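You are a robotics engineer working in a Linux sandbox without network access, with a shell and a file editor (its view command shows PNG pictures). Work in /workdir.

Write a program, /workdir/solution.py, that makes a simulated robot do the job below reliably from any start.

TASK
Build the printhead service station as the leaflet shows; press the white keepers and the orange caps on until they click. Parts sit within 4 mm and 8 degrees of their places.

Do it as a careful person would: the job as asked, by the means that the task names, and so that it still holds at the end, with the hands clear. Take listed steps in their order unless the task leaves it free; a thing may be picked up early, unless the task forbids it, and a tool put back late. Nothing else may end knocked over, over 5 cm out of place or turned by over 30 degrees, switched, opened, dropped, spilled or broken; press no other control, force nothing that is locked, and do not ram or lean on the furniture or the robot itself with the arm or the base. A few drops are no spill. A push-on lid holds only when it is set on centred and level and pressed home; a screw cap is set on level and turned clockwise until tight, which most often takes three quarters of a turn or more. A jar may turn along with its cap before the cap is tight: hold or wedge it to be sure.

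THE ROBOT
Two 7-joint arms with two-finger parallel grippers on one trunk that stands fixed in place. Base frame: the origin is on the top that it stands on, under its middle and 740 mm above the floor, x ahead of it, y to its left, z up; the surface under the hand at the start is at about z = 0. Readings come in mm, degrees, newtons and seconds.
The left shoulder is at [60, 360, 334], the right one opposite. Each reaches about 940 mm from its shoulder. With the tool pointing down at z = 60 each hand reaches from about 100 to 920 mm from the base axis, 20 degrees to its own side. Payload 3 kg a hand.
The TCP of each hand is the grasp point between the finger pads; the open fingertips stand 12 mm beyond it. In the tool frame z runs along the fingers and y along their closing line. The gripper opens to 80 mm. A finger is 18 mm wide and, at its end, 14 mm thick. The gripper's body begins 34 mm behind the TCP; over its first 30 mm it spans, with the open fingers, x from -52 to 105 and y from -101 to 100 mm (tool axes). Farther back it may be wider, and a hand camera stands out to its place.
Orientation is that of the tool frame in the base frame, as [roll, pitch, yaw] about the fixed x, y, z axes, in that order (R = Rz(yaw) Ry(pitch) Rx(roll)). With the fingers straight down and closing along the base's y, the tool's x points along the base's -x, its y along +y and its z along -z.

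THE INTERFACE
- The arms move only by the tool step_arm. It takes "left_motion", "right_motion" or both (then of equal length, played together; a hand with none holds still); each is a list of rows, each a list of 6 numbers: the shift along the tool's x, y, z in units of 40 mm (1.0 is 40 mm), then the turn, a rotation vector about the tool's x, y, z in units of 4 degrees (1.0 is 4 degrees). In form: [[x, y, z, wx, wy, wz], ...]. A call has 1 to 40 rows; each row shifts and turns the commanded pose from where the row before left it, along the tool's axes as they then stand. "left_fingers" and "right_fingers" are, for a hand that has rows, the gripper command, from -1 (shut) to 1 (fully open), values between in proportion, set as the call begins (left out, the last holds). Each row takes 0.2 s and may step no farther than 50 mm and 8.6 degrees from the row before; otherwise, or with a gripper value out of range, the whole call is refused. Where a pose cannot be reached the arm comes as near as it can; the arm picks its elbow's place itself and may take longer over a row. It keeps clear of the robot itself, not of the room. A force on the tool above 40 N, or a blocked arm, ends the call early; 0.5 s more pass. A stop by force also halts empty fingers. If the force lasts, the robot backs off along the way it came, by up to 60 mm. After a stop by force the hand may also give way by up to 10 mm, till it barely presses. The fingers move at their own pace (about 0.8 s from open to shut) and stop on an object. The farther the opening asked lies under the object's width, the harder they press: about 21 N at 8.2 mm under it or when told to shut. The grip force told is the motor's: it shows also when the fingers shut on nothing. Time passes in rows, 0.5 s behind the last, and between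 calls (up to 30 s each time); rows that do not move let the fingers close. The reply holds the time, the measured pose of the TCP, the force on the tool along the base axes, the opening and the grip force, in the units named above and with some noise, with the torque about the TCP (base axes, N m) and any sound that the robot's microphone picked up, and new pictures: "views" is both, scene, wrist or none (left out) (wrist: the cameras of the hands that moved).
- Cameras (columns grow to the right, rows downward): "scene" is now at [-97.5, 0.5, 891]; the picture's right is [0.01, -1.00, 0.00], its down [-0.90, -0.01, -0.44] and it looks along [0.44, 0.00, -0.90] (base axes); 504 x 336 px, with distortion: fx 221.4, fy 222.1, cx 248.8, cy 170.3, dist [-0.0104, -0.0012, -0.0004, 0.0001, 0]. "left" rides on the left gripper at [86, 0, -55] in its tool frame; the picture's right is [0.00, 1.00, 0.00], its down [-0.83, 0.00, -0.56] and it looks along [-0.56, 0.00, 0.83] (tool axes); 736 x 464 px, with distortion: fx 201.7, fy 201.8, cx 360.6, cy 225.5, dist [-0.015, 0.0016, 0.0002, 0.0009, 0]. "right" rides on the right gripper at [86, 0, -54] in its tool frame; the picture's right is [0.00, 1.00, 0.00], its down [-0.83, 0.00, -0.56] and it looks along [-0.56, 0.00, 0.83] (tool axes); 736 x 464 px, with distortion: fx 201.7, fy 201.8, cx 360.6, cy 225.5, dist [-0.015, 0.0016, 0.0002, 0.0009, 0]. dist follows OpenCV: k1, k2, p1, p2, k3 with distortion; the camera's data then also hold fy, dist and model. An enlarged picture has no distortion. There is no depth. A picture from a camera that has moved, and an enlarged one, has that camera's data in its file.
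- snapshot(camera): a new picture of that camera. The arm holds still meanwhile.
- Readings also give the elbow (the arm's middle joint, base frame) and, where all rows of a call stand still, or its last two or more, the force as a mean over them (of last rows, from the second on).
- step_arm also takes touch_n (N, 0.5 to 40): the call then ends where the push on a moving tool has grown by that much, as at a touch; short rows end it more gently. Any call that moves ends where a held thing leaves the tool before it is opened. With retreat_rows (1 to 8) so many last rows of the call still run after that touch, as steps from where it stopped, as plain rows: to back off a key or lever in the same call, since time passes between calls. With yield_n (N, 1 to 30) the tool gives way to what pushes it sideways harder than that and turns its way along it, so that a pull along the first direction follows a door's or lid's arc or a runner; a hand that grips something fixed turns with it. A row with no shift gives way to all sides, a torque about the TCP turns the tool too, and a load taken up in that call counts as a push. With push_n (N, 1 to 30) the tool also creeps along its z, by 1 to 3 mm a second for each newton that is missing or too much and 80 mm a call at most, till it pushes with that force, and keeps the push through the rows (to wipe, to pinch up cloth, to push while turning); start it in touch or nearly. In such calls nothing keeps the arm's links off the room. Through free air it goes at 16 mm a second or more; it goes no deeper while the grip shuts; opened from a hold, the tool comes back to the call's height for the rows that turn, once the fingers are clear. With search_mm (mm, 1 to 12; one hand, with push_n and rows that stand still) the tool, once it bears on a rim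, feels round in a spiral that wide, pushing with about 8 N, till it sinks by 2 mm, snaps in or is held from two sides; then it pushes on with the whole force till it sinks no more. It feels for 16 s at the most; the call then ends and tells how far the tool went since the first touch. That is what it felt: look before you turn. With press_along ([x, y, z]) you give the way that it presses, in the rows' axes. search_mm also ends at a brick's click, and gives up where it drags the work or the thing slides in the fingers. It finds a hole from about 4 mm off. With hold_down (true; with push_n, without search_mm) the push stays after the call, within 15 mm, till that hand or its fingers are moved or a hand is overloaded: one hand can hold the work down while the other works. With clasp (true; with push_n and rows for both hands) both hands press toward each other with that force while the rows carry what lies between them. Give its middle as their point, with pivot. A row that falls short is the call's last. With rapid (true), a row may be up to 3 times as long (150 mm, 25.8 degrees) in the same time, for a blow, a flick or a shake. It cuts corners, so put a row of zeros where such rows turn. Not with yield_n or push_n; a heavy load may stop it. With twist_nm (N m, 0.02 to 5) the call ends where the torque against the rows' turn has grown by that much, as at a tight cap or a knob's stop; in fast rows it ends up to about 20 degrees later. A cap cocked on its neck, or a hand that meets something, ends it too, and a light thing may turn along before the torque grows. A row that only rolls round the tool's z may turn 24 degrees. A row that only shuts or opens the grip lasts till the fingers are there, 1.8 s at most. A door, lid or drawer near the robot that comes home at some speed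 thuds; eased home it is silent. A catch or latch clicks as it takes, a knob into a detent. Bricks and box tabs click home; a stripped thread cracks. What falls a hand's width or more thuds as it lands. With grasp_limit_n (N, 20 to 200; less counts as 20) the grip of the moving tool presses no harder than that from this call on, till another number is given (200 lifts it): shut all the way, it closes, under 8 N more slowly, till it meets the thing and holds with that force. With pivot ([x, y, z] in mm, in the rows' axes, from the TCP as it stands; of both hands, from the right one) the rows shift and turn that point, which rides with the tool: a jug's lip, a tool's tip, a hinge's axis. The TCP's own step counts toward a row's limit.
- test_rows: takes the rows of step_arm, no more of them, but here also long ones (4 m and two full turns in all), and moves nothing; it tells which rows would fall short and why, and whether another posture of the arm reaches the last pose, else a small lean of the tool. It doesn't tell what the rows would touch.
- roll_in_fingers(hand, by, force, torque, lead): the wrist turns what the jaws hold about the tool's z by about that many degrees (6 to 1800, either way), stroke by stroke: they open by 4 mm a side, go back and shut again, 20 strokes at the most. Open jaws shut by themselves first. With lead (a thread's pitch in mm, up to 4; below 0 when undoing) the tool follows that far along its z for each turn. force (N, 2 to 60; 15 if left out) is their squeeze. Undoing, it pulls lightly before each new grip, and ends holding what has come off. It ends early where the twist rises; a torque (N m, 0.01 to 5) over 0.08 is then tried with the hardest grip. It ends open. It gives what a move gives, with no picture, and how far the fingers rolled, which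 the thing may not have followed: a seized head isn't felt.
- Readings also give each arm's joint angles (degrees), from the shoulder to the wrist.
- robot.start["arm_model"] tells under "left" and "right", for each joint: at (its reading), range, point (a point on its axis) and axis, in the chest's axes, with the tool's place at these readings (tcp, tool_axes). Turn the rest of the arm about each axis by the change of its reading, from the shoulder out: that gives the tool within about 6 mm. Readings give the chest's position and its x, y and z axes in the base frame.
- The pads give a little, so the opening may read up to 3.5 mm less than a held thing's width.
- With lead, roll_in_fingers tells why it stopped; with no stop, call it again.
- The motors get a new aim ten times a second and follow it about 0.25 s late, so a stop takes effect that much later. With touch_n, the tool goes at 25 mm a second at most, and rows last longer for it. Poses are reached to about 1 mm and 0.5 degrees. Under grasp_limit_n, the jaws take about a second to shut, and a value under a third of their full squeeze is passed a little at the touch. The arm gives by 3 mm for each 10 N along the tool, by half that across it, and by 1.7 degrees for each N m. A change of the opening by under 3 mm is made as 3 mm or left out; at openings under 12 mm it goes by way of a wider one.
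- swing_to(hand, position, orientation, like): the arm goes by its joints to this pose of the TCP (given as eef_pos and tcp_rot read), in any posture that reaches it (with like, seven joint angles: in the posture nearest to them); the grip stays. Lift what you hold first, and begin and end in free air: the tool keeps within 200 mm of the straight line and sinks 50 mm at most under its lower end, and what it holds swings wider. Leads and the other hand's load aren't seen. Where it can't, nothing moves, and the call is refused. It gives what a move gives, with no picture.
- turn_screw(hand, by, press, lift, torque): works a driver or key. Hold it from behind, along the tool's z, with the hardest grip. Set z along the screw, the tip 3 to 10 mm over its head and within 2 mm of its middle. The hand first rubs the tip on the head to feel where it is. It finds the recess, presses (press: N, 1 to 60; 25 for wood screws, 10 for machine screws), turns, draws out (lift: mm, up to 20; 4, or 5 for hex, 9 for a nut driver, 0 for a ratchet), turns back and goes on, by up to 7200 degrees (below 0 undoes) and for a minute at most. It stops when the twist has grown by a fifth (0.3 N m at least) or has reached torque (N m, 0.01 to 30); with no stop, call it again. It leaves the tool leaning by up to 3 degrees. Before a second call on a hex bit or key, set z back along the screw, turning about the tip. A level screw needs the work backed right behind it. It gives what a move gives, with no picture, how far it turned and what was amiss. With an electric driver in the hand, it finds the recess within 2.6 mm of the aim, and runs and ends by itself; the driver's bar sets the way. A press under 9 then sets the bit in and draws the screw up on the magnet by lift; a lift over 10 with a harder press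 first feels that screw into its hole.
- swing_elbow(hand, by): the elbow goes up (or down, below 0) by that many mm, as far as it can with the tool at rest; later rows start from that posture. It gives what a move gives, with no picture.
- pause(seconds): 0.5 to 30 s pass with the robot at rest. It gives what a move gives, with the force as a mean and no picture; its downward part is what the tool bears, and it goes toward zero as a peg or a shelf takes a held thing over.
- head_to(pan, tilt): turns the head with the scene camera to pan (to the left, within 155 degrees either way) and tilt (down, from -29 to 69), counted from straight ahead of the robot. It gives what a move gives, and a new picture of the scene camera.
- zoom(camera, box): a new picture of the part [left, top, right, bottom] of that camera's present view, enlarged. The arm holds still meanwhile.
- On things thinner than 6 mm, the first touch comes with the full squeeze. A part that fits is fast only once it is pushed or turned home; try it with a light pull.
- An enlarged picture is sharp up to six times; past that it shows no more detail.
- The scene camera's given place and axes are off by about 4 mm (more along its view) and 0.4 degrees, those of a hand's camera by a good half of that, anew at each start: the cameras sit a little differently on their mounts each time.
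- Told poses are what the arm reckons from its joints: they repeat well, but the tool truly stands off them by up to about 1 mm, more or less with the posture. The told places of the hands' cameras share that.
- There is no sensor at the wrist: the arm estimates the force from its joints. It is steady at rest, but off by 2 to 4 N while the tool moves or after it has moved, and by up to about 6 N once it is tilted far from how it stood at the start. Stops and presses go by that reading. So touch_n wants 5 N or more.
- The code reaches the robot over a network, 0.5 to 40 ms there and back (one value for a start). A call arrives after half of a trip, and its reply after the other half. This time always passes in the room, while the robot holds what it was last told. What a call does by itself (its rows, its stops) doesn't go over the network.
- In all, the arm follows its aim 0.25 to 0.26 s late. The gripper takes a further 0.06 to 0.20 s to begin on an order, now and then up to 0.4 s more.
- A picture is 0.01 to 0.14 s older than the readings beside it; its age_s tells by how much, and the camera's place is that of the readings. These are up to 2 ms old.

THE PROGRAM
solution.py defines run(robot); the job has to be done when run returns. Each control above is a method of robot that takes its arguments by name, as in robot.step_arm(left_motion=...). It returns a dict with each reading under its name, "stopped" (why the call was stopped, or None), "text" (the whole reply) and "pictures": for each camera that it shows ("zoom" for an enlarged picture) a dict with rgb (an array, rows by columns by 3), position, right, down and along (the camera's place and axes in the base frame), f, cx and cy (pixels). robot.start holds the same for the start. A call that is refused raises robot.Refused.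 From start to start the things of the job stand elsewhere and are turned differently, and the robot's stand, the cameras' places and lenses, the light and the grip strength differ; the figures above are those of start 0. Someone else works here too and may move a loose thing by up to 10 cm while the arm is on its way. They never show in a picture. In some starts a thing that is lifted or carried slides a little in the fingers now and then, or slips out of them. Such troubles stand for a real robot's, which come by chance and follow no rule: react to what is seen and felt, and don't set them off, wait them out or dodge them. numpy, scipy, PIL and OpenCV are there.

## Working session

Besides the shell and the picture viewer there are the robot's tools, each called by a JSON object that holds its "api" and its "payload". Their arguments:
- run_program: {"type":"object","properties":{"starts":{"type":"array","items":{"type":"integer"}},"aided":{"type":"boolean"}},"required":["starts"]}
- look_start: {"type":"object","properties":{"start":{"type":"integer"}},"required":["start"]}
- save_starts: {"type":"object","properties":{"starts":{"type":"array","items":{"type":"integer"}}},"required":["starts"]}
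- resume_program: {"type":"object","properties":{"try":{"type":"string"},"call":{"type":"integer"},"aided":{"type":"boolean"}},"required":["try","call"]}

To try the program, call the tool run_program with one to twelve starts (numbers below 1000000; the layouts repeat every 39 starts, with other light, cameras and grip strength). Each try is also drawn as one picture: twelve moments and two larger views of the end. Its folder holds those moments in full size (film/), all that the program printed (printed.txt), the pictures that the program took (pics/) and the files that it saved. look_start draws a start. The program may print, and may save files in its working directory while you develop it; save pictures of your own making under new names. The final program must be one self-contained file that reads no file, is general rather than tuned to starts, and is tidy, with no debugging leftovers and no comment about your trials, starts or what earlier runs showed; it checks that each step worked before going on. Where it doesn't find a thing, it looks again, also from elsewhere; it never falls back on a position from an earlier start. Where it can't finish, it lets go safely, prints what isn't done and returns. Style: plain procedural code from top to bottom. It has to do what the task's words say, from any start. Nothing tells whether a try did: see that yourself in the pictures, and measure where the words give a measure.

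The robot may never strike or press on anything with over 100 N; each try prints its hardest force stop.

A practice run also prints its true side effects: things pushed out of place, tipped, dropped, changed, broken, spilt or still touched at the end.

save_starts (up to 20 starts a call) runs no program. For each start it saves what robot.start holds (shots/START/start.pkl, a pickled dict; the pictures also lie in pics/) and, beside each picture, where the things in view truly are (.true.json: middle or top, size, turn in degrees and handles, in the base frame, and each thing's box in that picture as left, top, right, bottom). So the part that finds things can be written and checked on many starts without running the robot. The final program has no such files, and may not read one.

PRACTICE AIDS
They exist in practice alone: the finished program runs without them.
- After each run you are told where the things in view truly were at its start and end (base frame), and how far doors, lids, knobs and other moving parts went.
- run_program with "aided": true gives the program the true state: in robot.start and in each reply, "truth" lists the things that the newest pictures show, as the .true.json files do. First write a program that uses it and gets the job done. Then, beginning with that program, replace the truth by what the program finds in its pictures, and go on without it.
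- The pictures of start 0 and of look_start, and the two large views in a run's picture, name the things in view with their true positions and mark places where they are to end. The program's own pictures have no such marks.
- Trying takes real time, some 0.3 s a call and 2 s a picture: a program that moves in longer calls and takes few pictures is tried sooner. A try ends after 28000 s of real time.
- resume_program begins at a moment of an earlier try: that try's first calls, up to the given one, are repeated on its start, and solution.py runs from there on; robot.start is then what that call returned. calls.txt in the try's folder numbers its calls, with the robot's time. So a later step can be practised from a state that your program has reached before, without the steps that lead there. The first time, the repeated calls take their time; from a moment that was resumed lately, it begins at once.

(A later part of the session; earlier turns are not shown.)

View /workdir/tmp/allp_211.png

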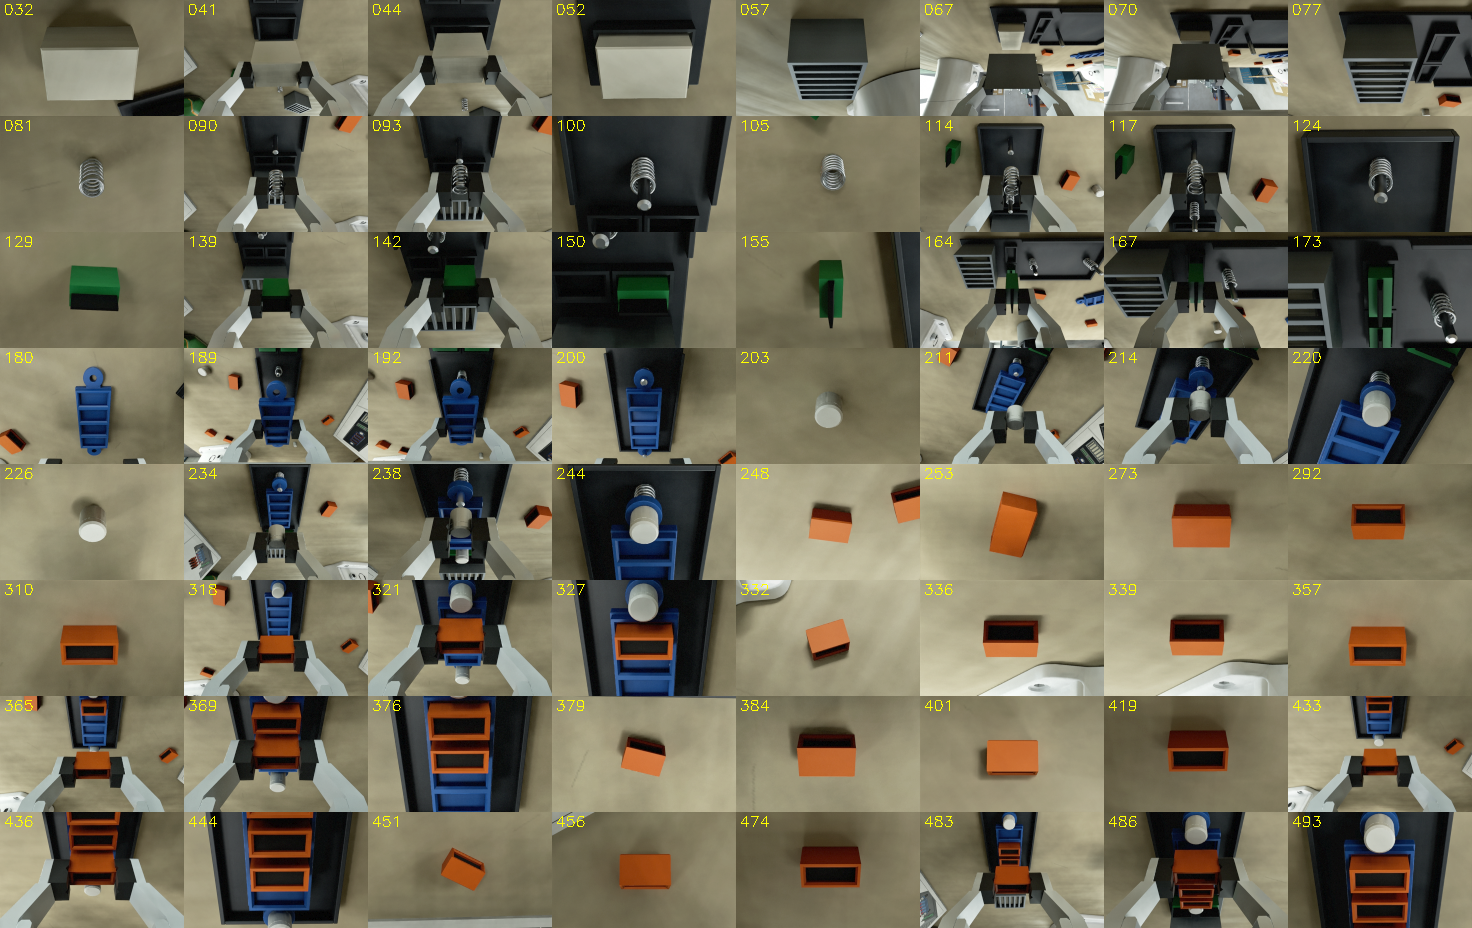

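View /workdir/runs/049_start211/film.png

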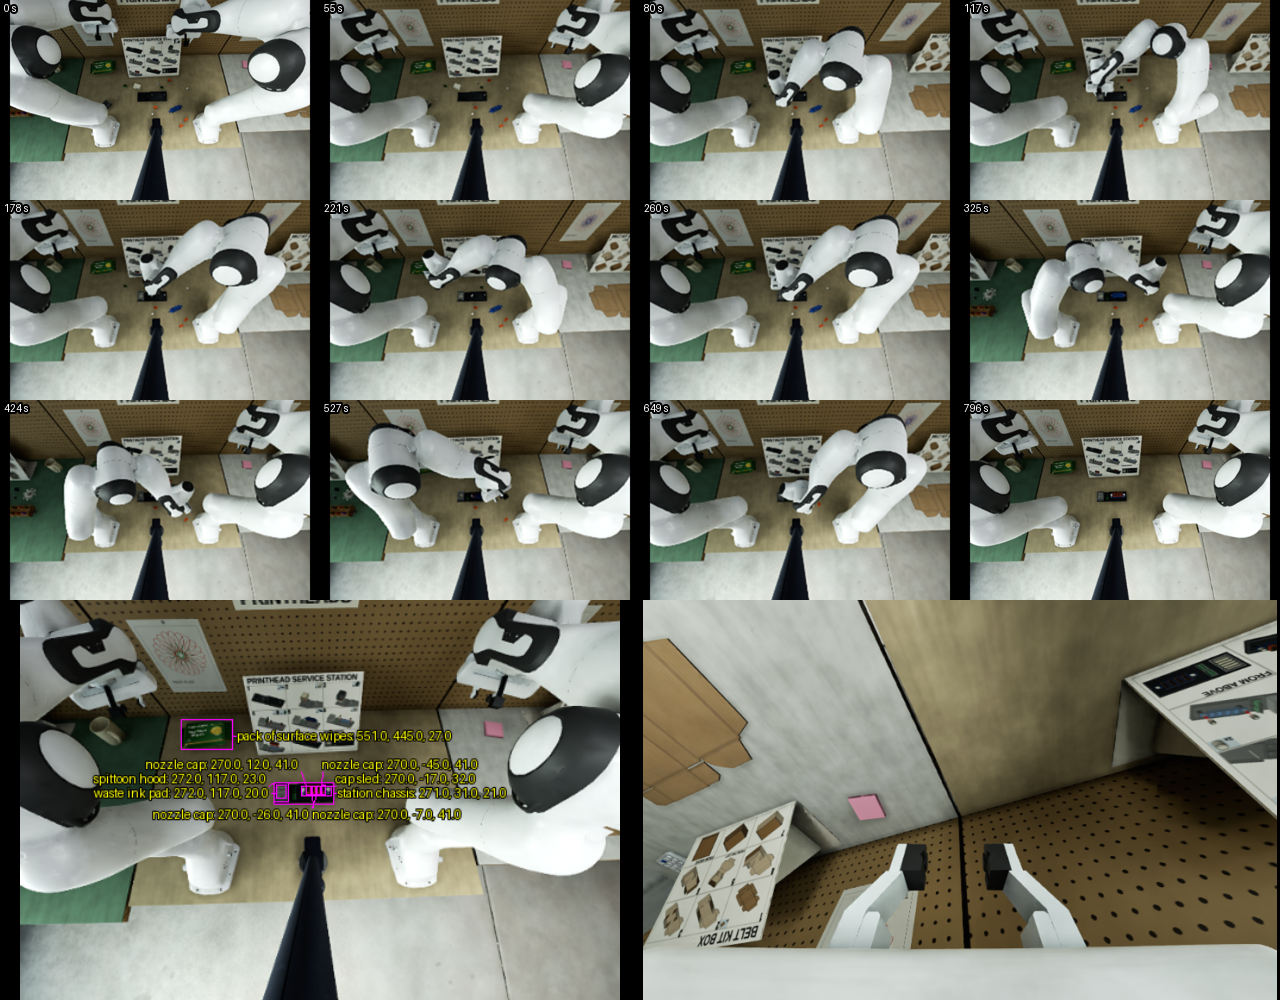

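View /workdir/tmp/allp_231.png

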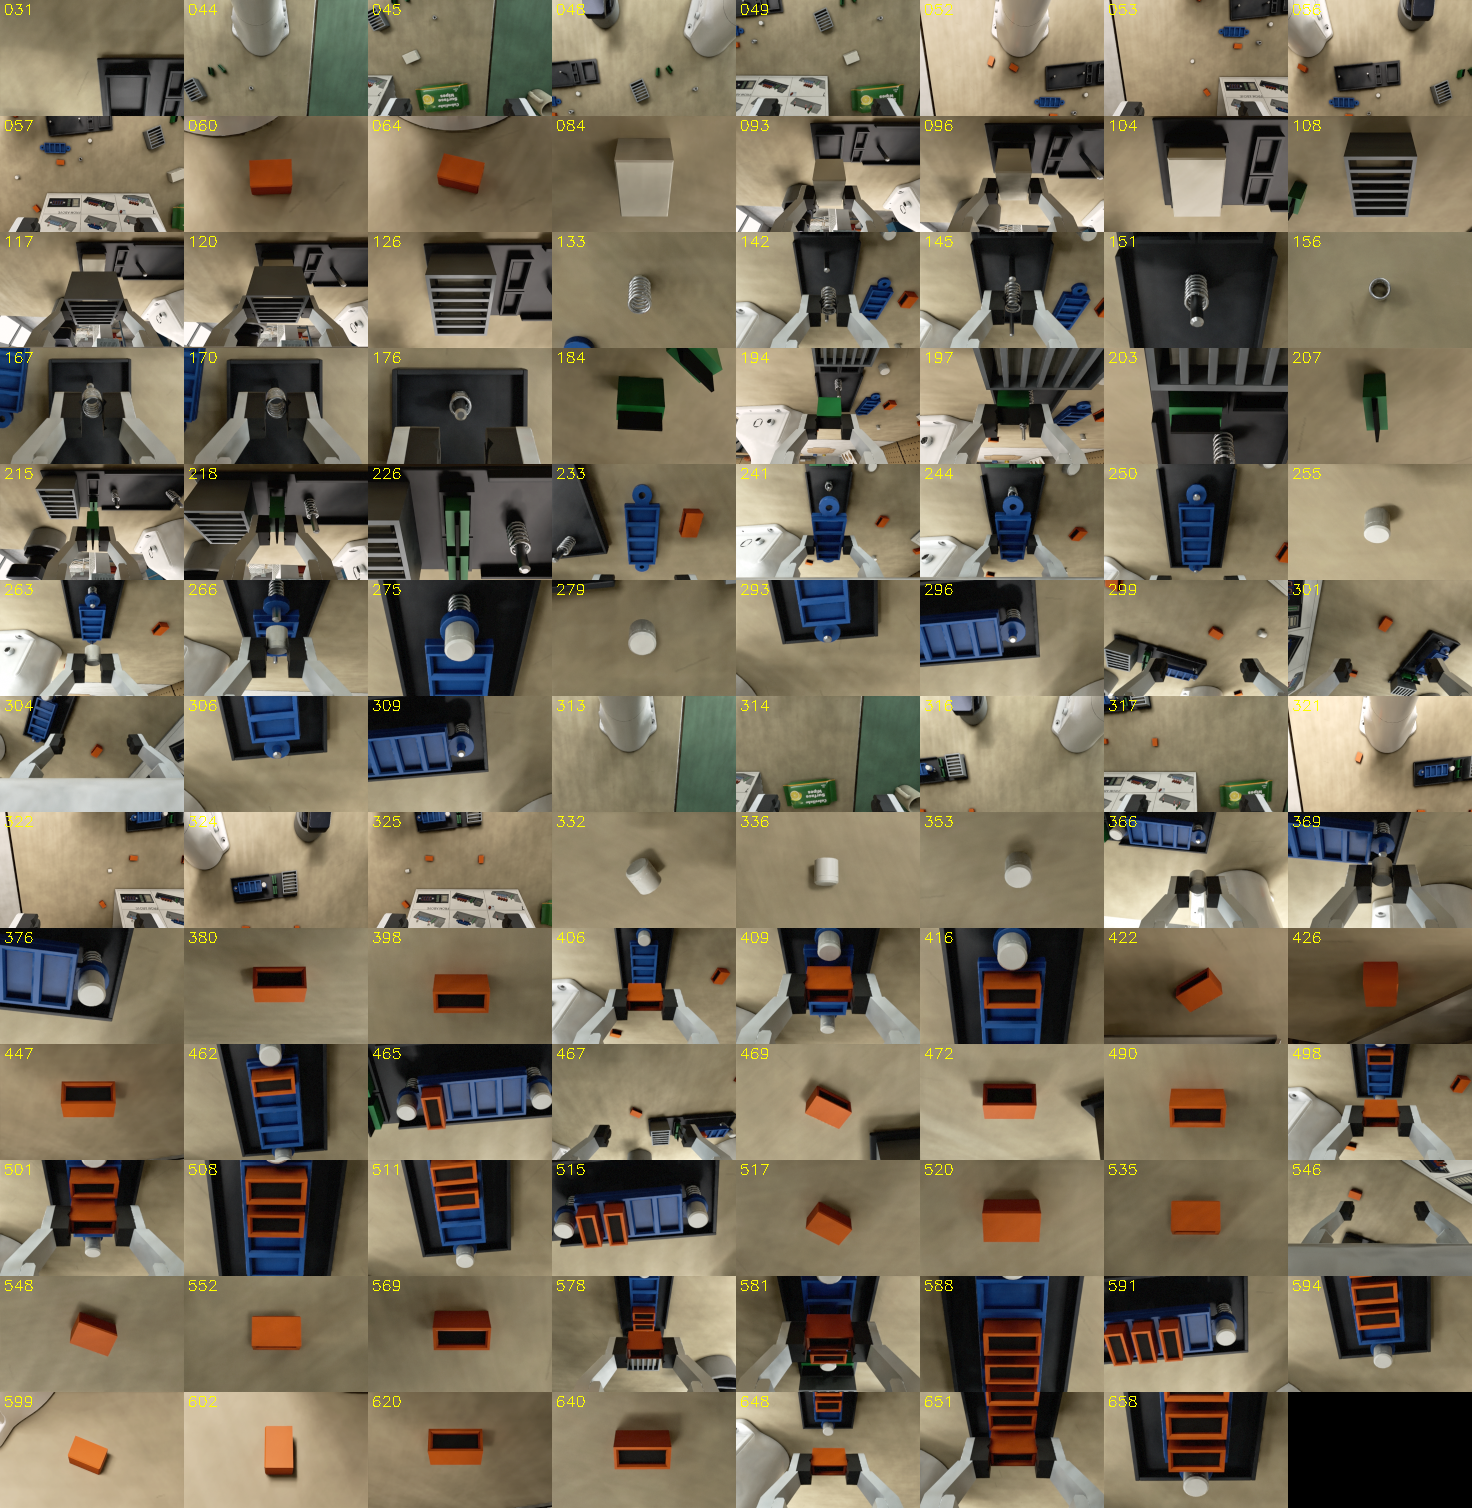

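View /workdir/tmp/allp_227.png

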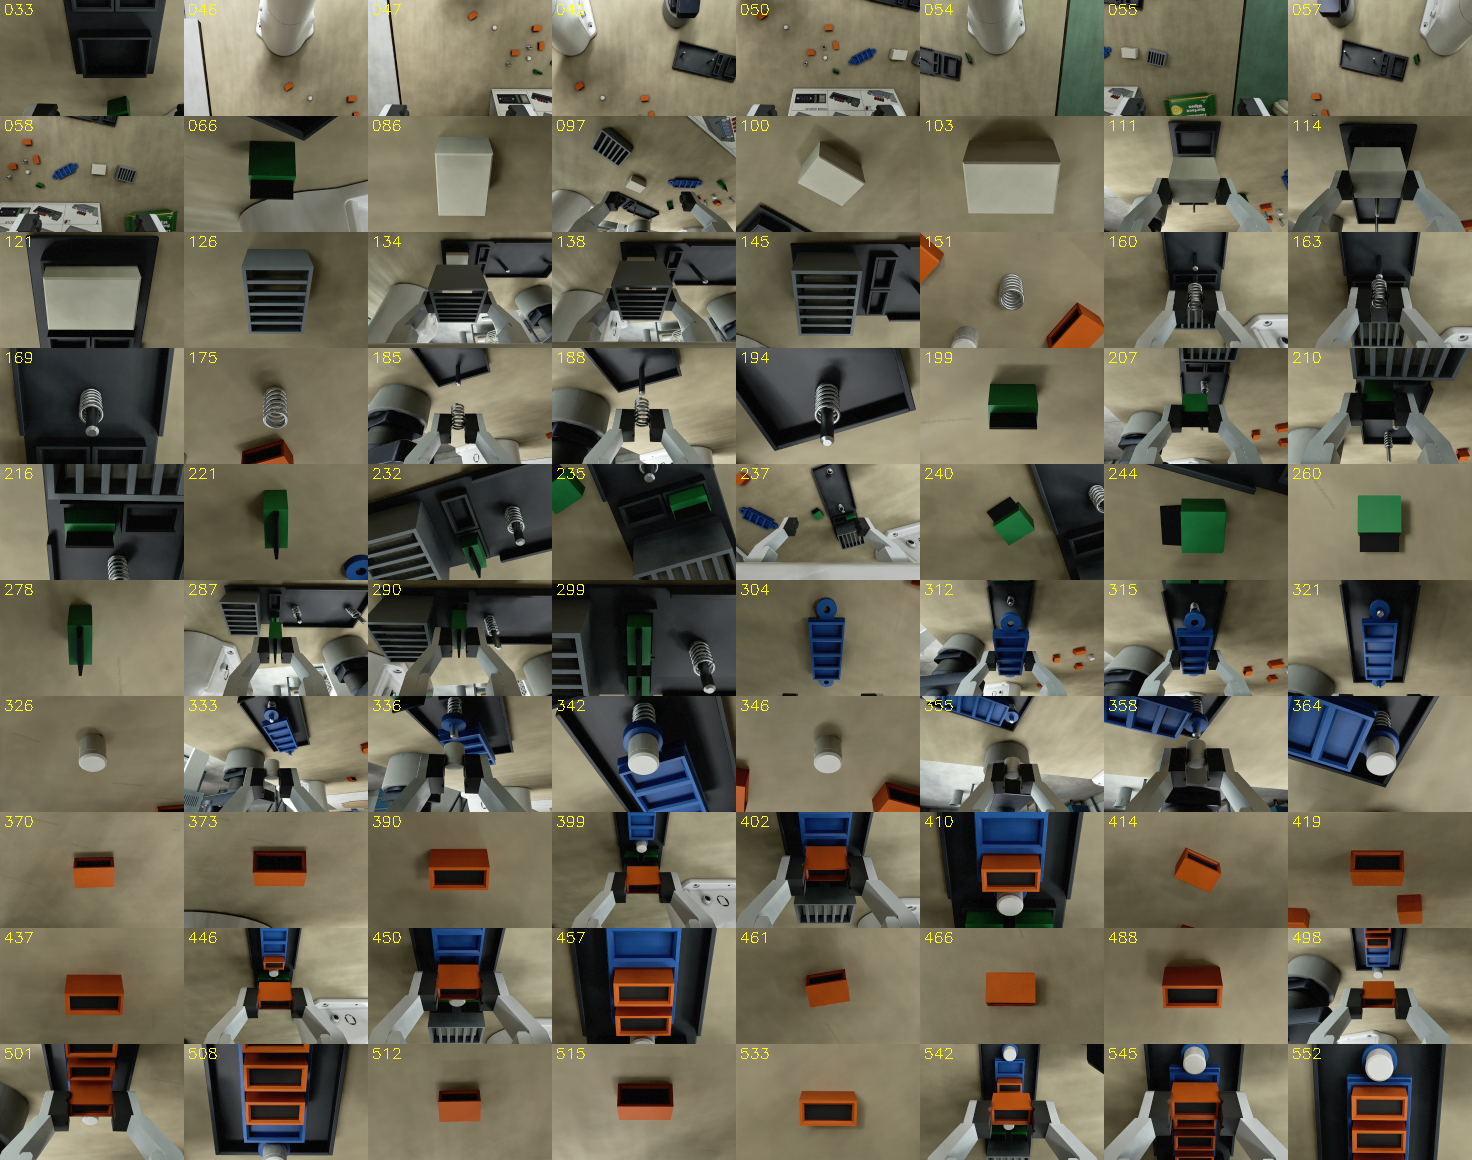

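View /workdir/tmp/allp_215.png

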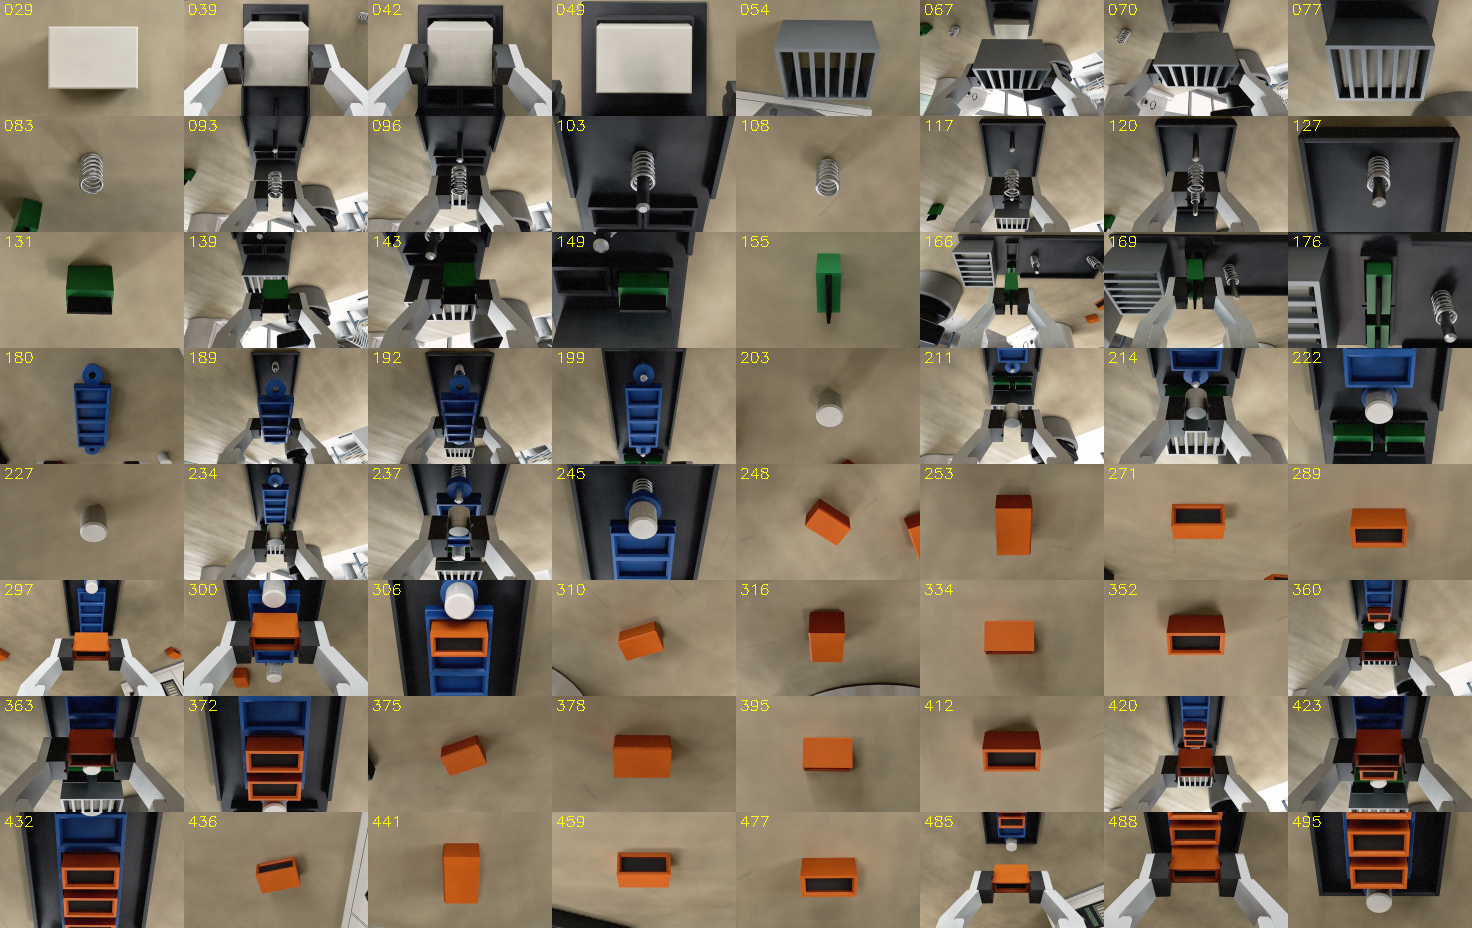

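View /workdir/tmp/allp_228.png

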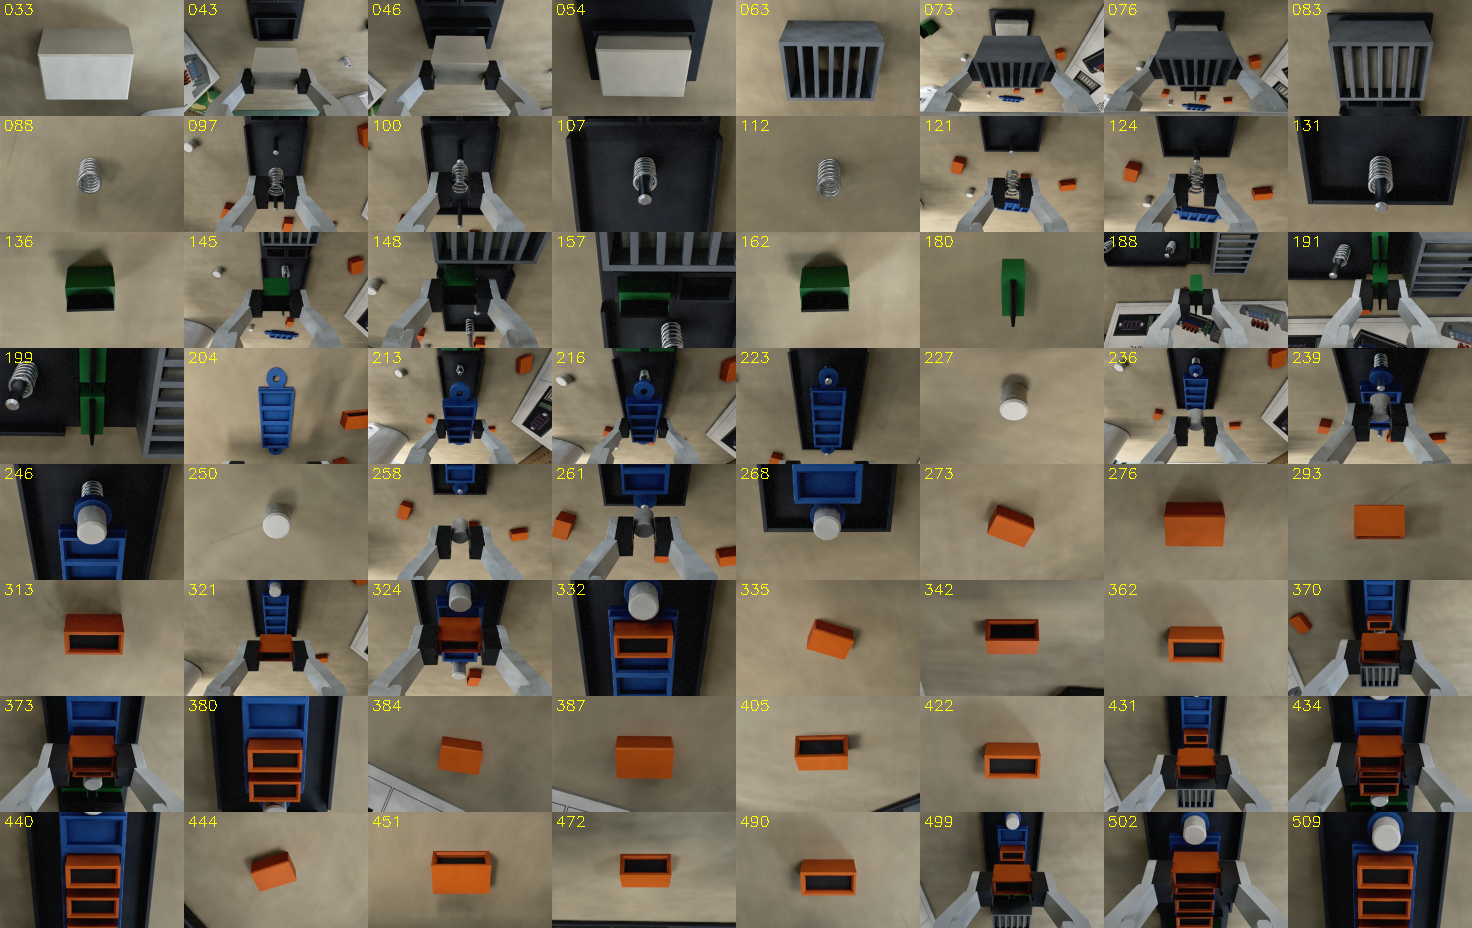

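View /workdir/tmp/allp_234.png

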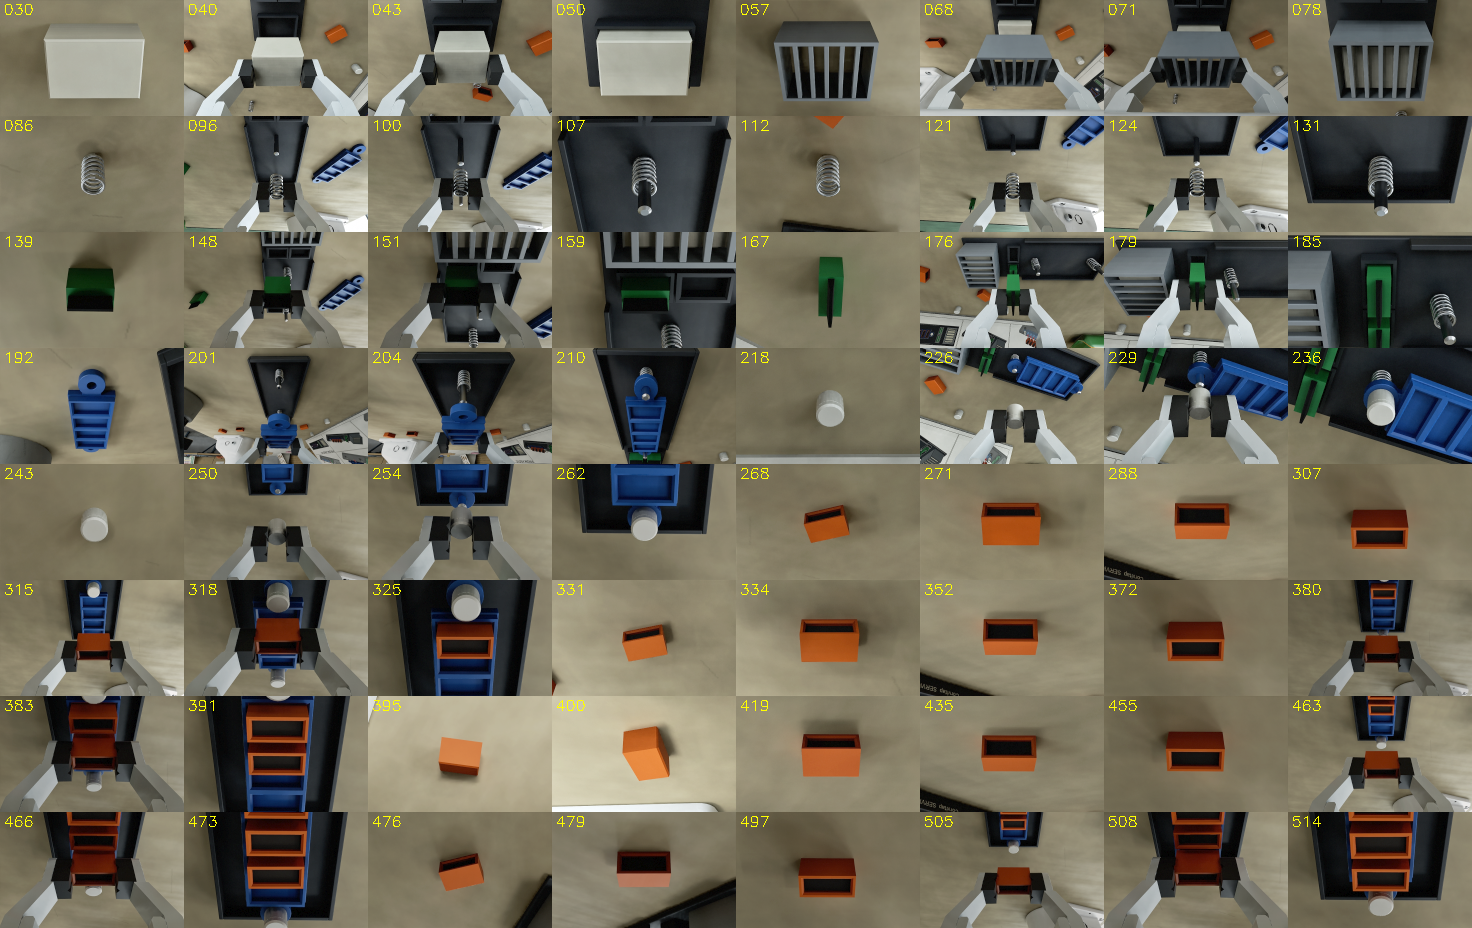

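View /workdir/tmp/allp_200.png

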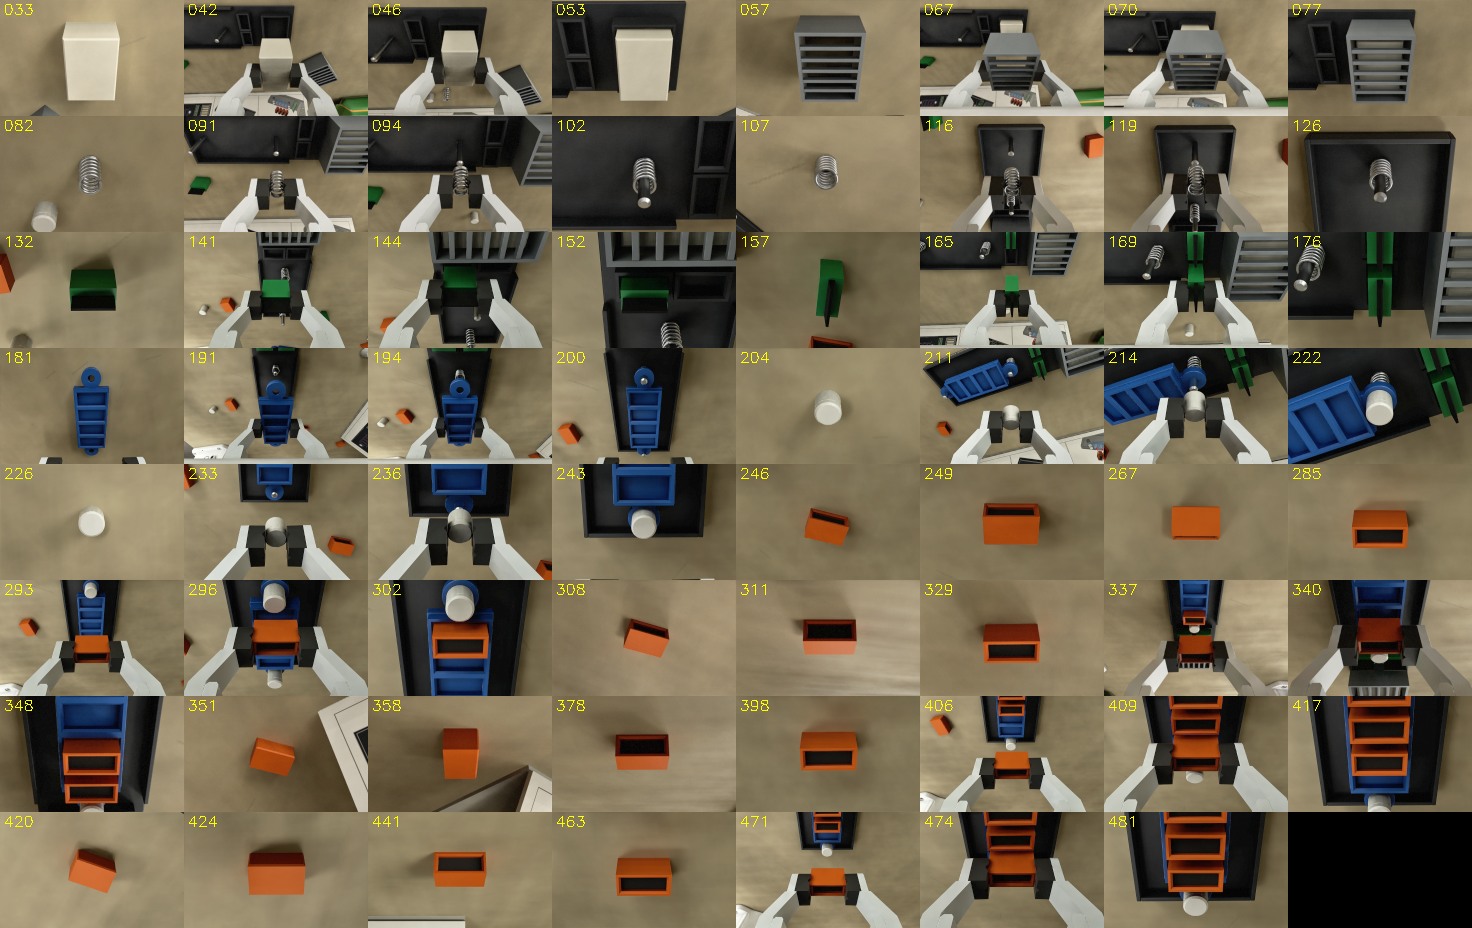

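View /workdir/tmp/allp_203.png

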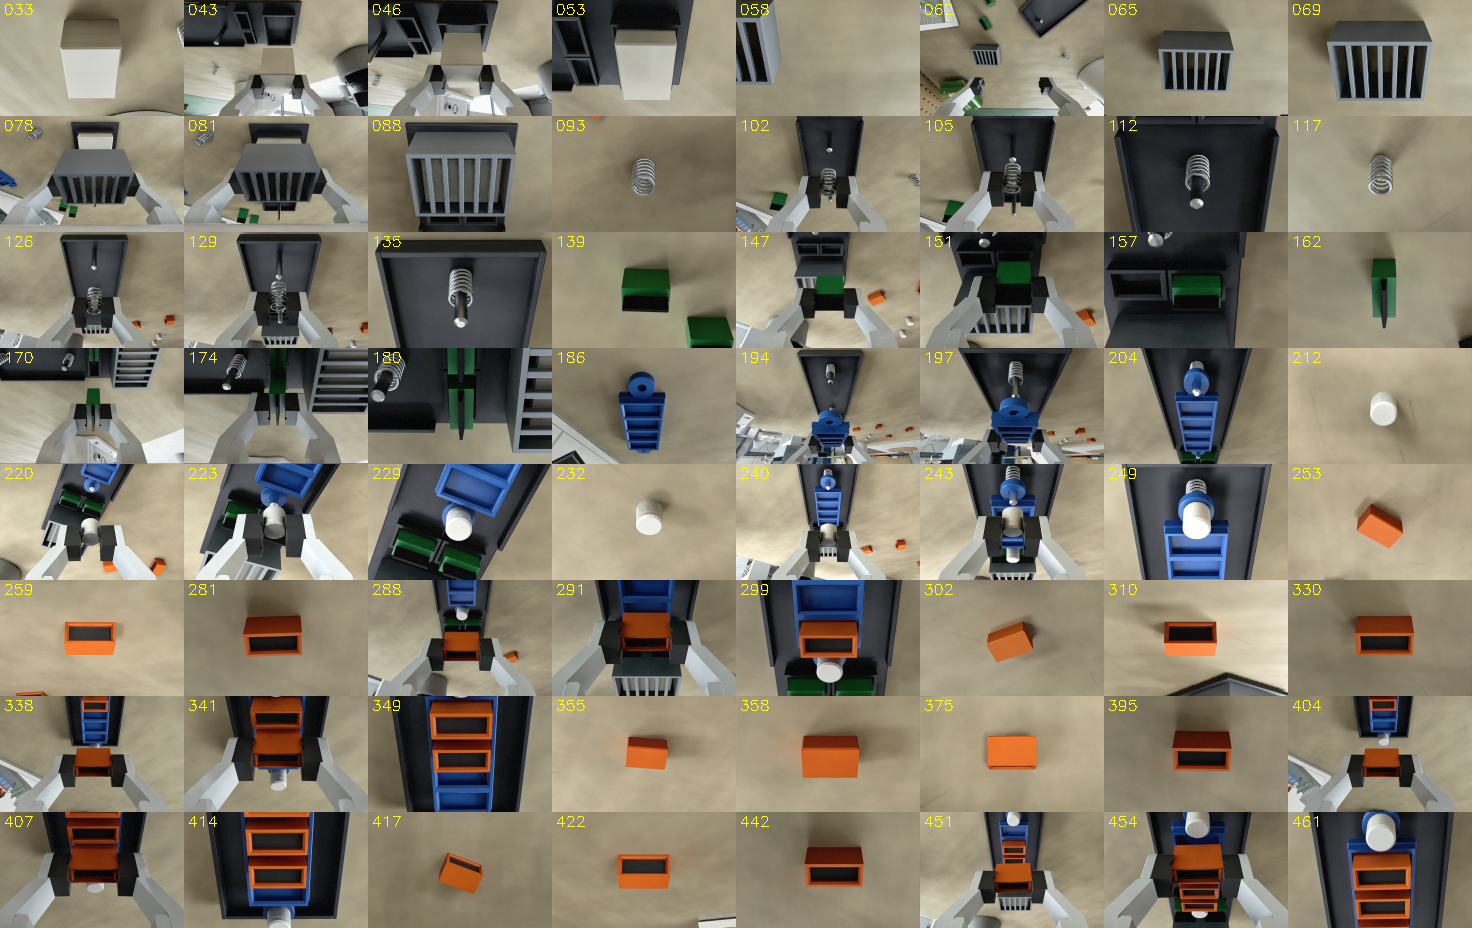

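View /workdir/tmp/allp_207.png

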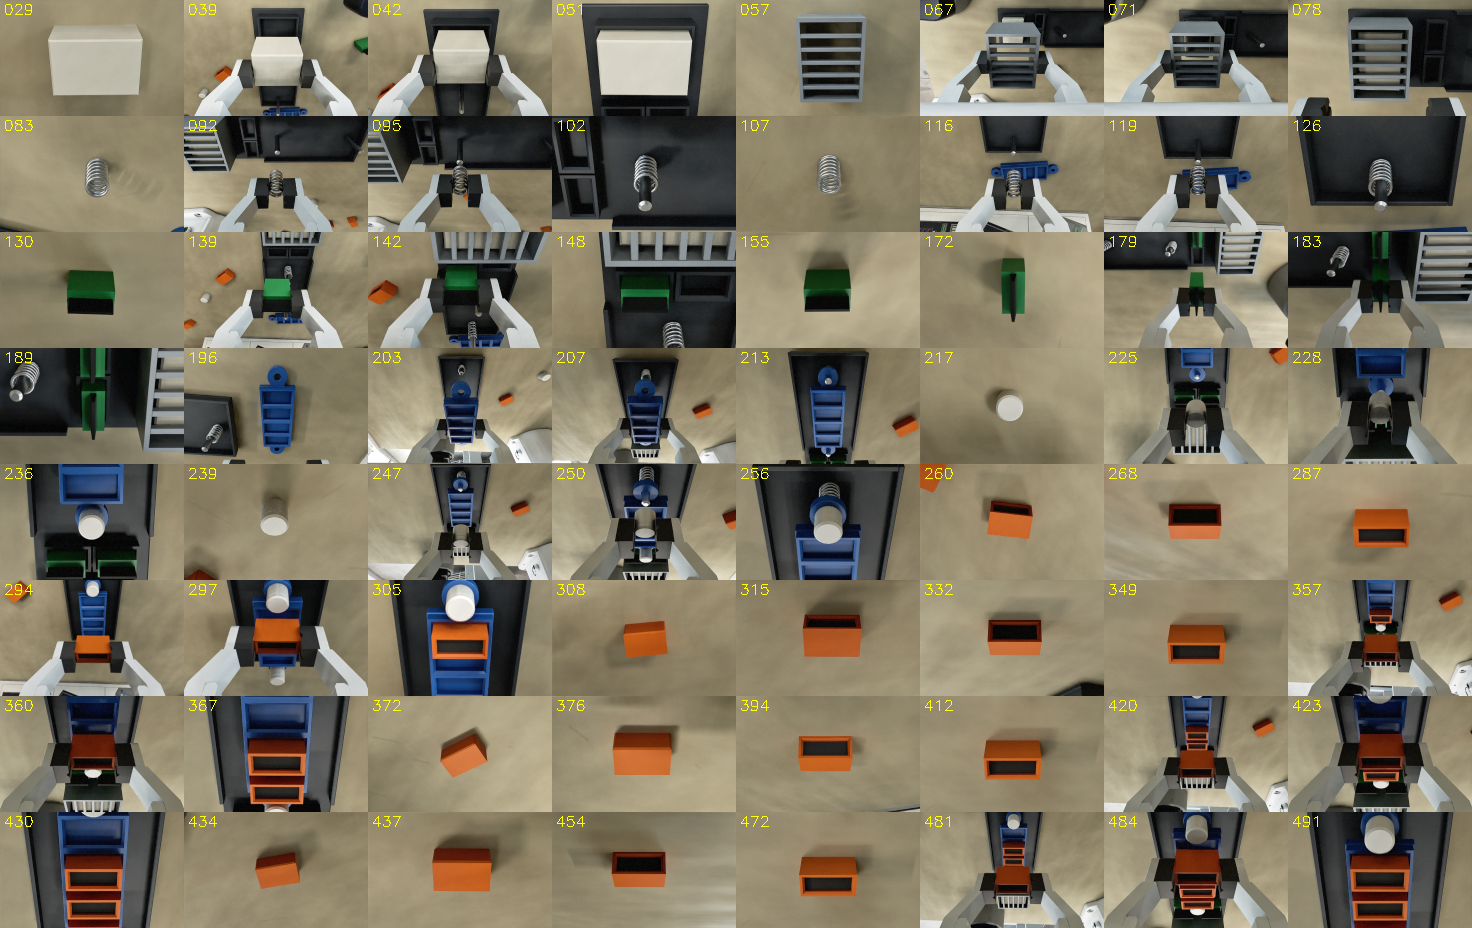

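View /workdir/tmp/allp_219.png

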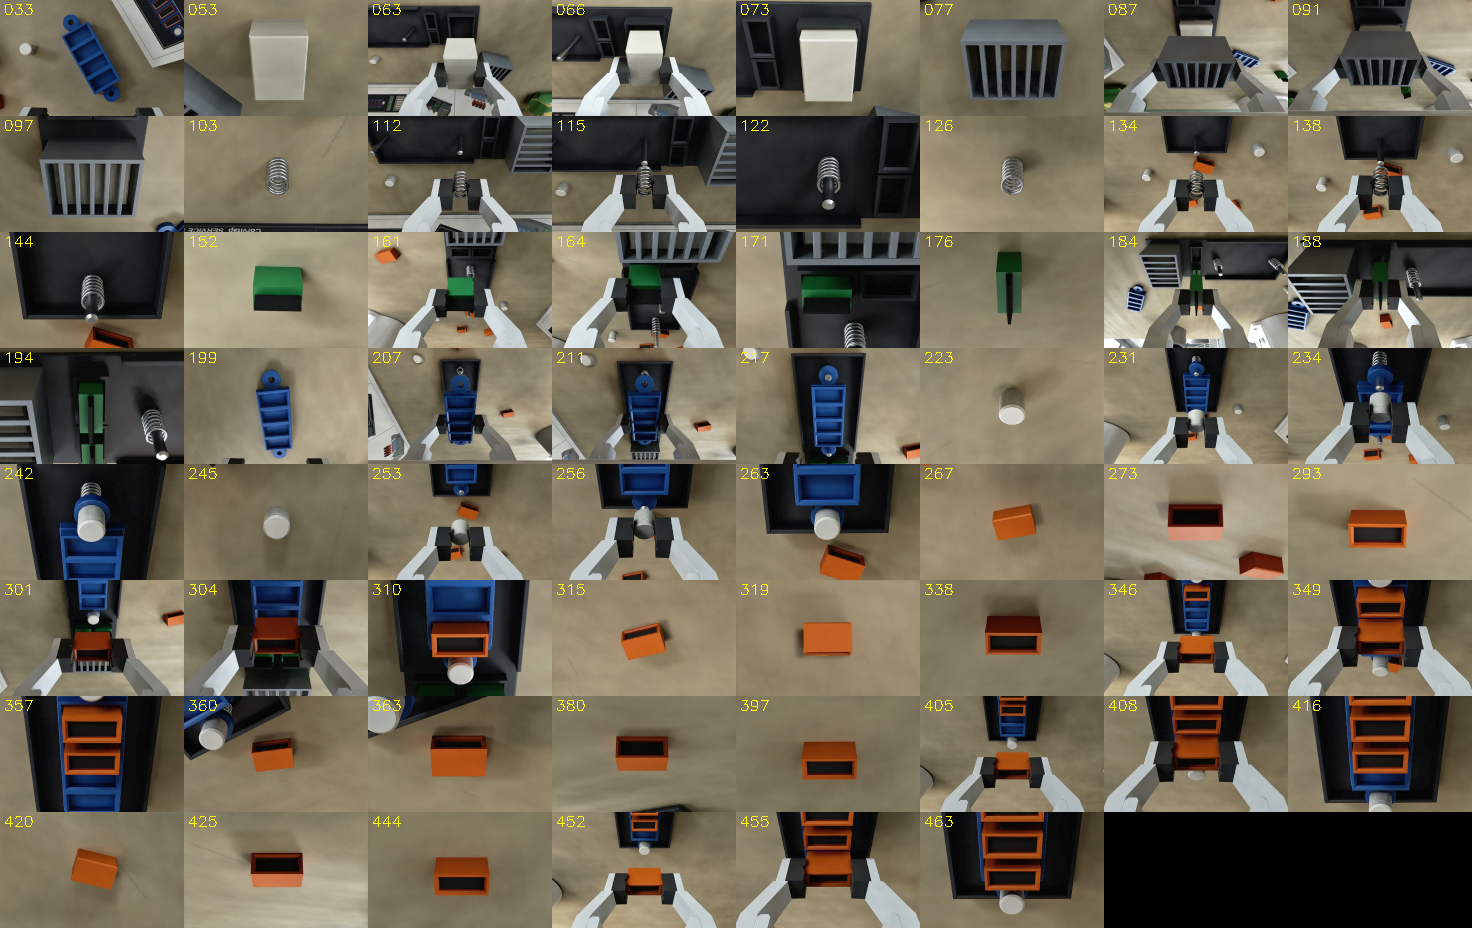

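```bash
cd /workdir && cat clean.sh; ls src tmp/*.py | head -80; grep -n "stopped" solution.py; sed -n 1,60p solution.py
```

```text
#!/bin/bash
# the final program: src without the note(...) lines
cd /workdir; cat src/*.py | grep -v '^ *note(' > solution.py; python3 -m py_compile solution.py; grep -c "note" solution.py
tmp/allp.py
tmp/carry.py
tmp/clean_v1.py
tmp/clean_v2.py
tmp/clean_v3.py
tmp/crop.py
tmp/crops.py
tmp/dbg.py
tmp/det1.py
tmp/det2.py
tmp/det3.py
tmp/det4.py
tmp/e.py
tmp/ends.py
tmp/endt.py
tmp/exp1.py
tmp/exp2.py
tmp/exp_margin.py
tmp/exp_slide.py
tmp/exp_why.py
tmp/gripstat.py
tmp/inject.py
tmp/k.py
tmp/lay.py
tmp/lean.py
tmp/marks.py
tmp/nudge.py
tmp/plan.py
tmp/plan2.py
tmp/plan_all.py
tmp/refused.py
tmp/room.py
tmp/short.py
tmp/showv.py
tmp/springstat.py
tmp/springstat2.py
tmp/stats.py
tmp/sub.py
tmp/t.py
tmp/t1.py
tmp/t10.py
tmp/t11.py
tmp/t12.py
tmp/t13.py
tmp/t14.py
tmp/t14b.py
tmp/t15.py
tmp/t16.py
tmp/t17.py
tmp/t18.py
tmp/t19.py
tmp/t2.py
tmp/t20.py
tmp/t3.py
tmp/t32.py
tmp/t33.py
tmp/t4.py
tmp/t5.py
tmp/t9.py
tmp/wallstat.py
tmp/walltest.py
tmp/wedge.py

src:
a_geom.py
a_parts.py
b_arm.py
c_edges.py
d_move.py
e_find.py
f_plan.py
g_job.py
670:        if call(world, "step_arm", **{hand + "_motion": rows[first:first + 40]}, **options)["stopped"]:
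672:    arrived = not world["now"]["stopped"] and near(tool_of(world, hand), goal, 4, 2)
710:            if world["now"]["stopped"]:
1696:    world["aim"][hand] = tool if world["now"]["stopped"] else shift(z=tool[2, 3] - aim[2, 3]) @ aim
"""Builds the printhead service station with the two arms, guided by the hand cameras."""

import itertools

import cv2
import numpy as np
from scipy.sparse.csgraph import dijkstra
from scipy.spatial import ConvexHull
from scipy.spatial.transform import Rotation
from scipy.stats import theilslopes

HANDS = ("left", "right")
RANDOM = np.random.default_rng(0)
UP = np.array([0.0, 0.0, 1.0])


# ---------------------------------------------------------------- poses (4 x 4, mm and degrees)


def shift(x=0.0, y=0.0, z=0.0):
    pose = np.eye(4)
    pose[:3, 3] = x, y, z
    return pose


def spin(x=0.0, y=0.0, z=0.0):
    pose = np.eye(4)
    pose[:3, :3] = cv2.Rodrigues(np.radians([x, y, z]))[0]
    return pose


def frame(axes, position):
    pose = shift(*position)
    pose[:3, :3] = Rotation.from_matrix(np.transpose(axes)).as_matrix()
    return pose


def pointing_down(heading, tilt=0.0):
    """A tool orientation: the camera's side faces the heading, and a positive tilt lifts that side."""
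    return spin(z=heading) @ spin(x=180) @ spin(y=tilt)


def inverse(pose):
    return np.linalg.inv(pose)


def apply(pose, points):
    points = np.asarray(points, float)
    moved = points @ np.swapaxes(pose[..., :3, :3], -1, -2)
    return moved + (pose[..., :3, 3] if points.ndim == 1 else pose[..., None, :3, 3])


def nudged(pose, step):
    """The pose shifted by step[:3] and turned about its own origin by step[3:], in the outer axes."""
    result = spin(*step[3:]) @ pose
    result[:3, 3] = pose[:3, 3] + step[:3]
    return result


def step_between(first, second):
```

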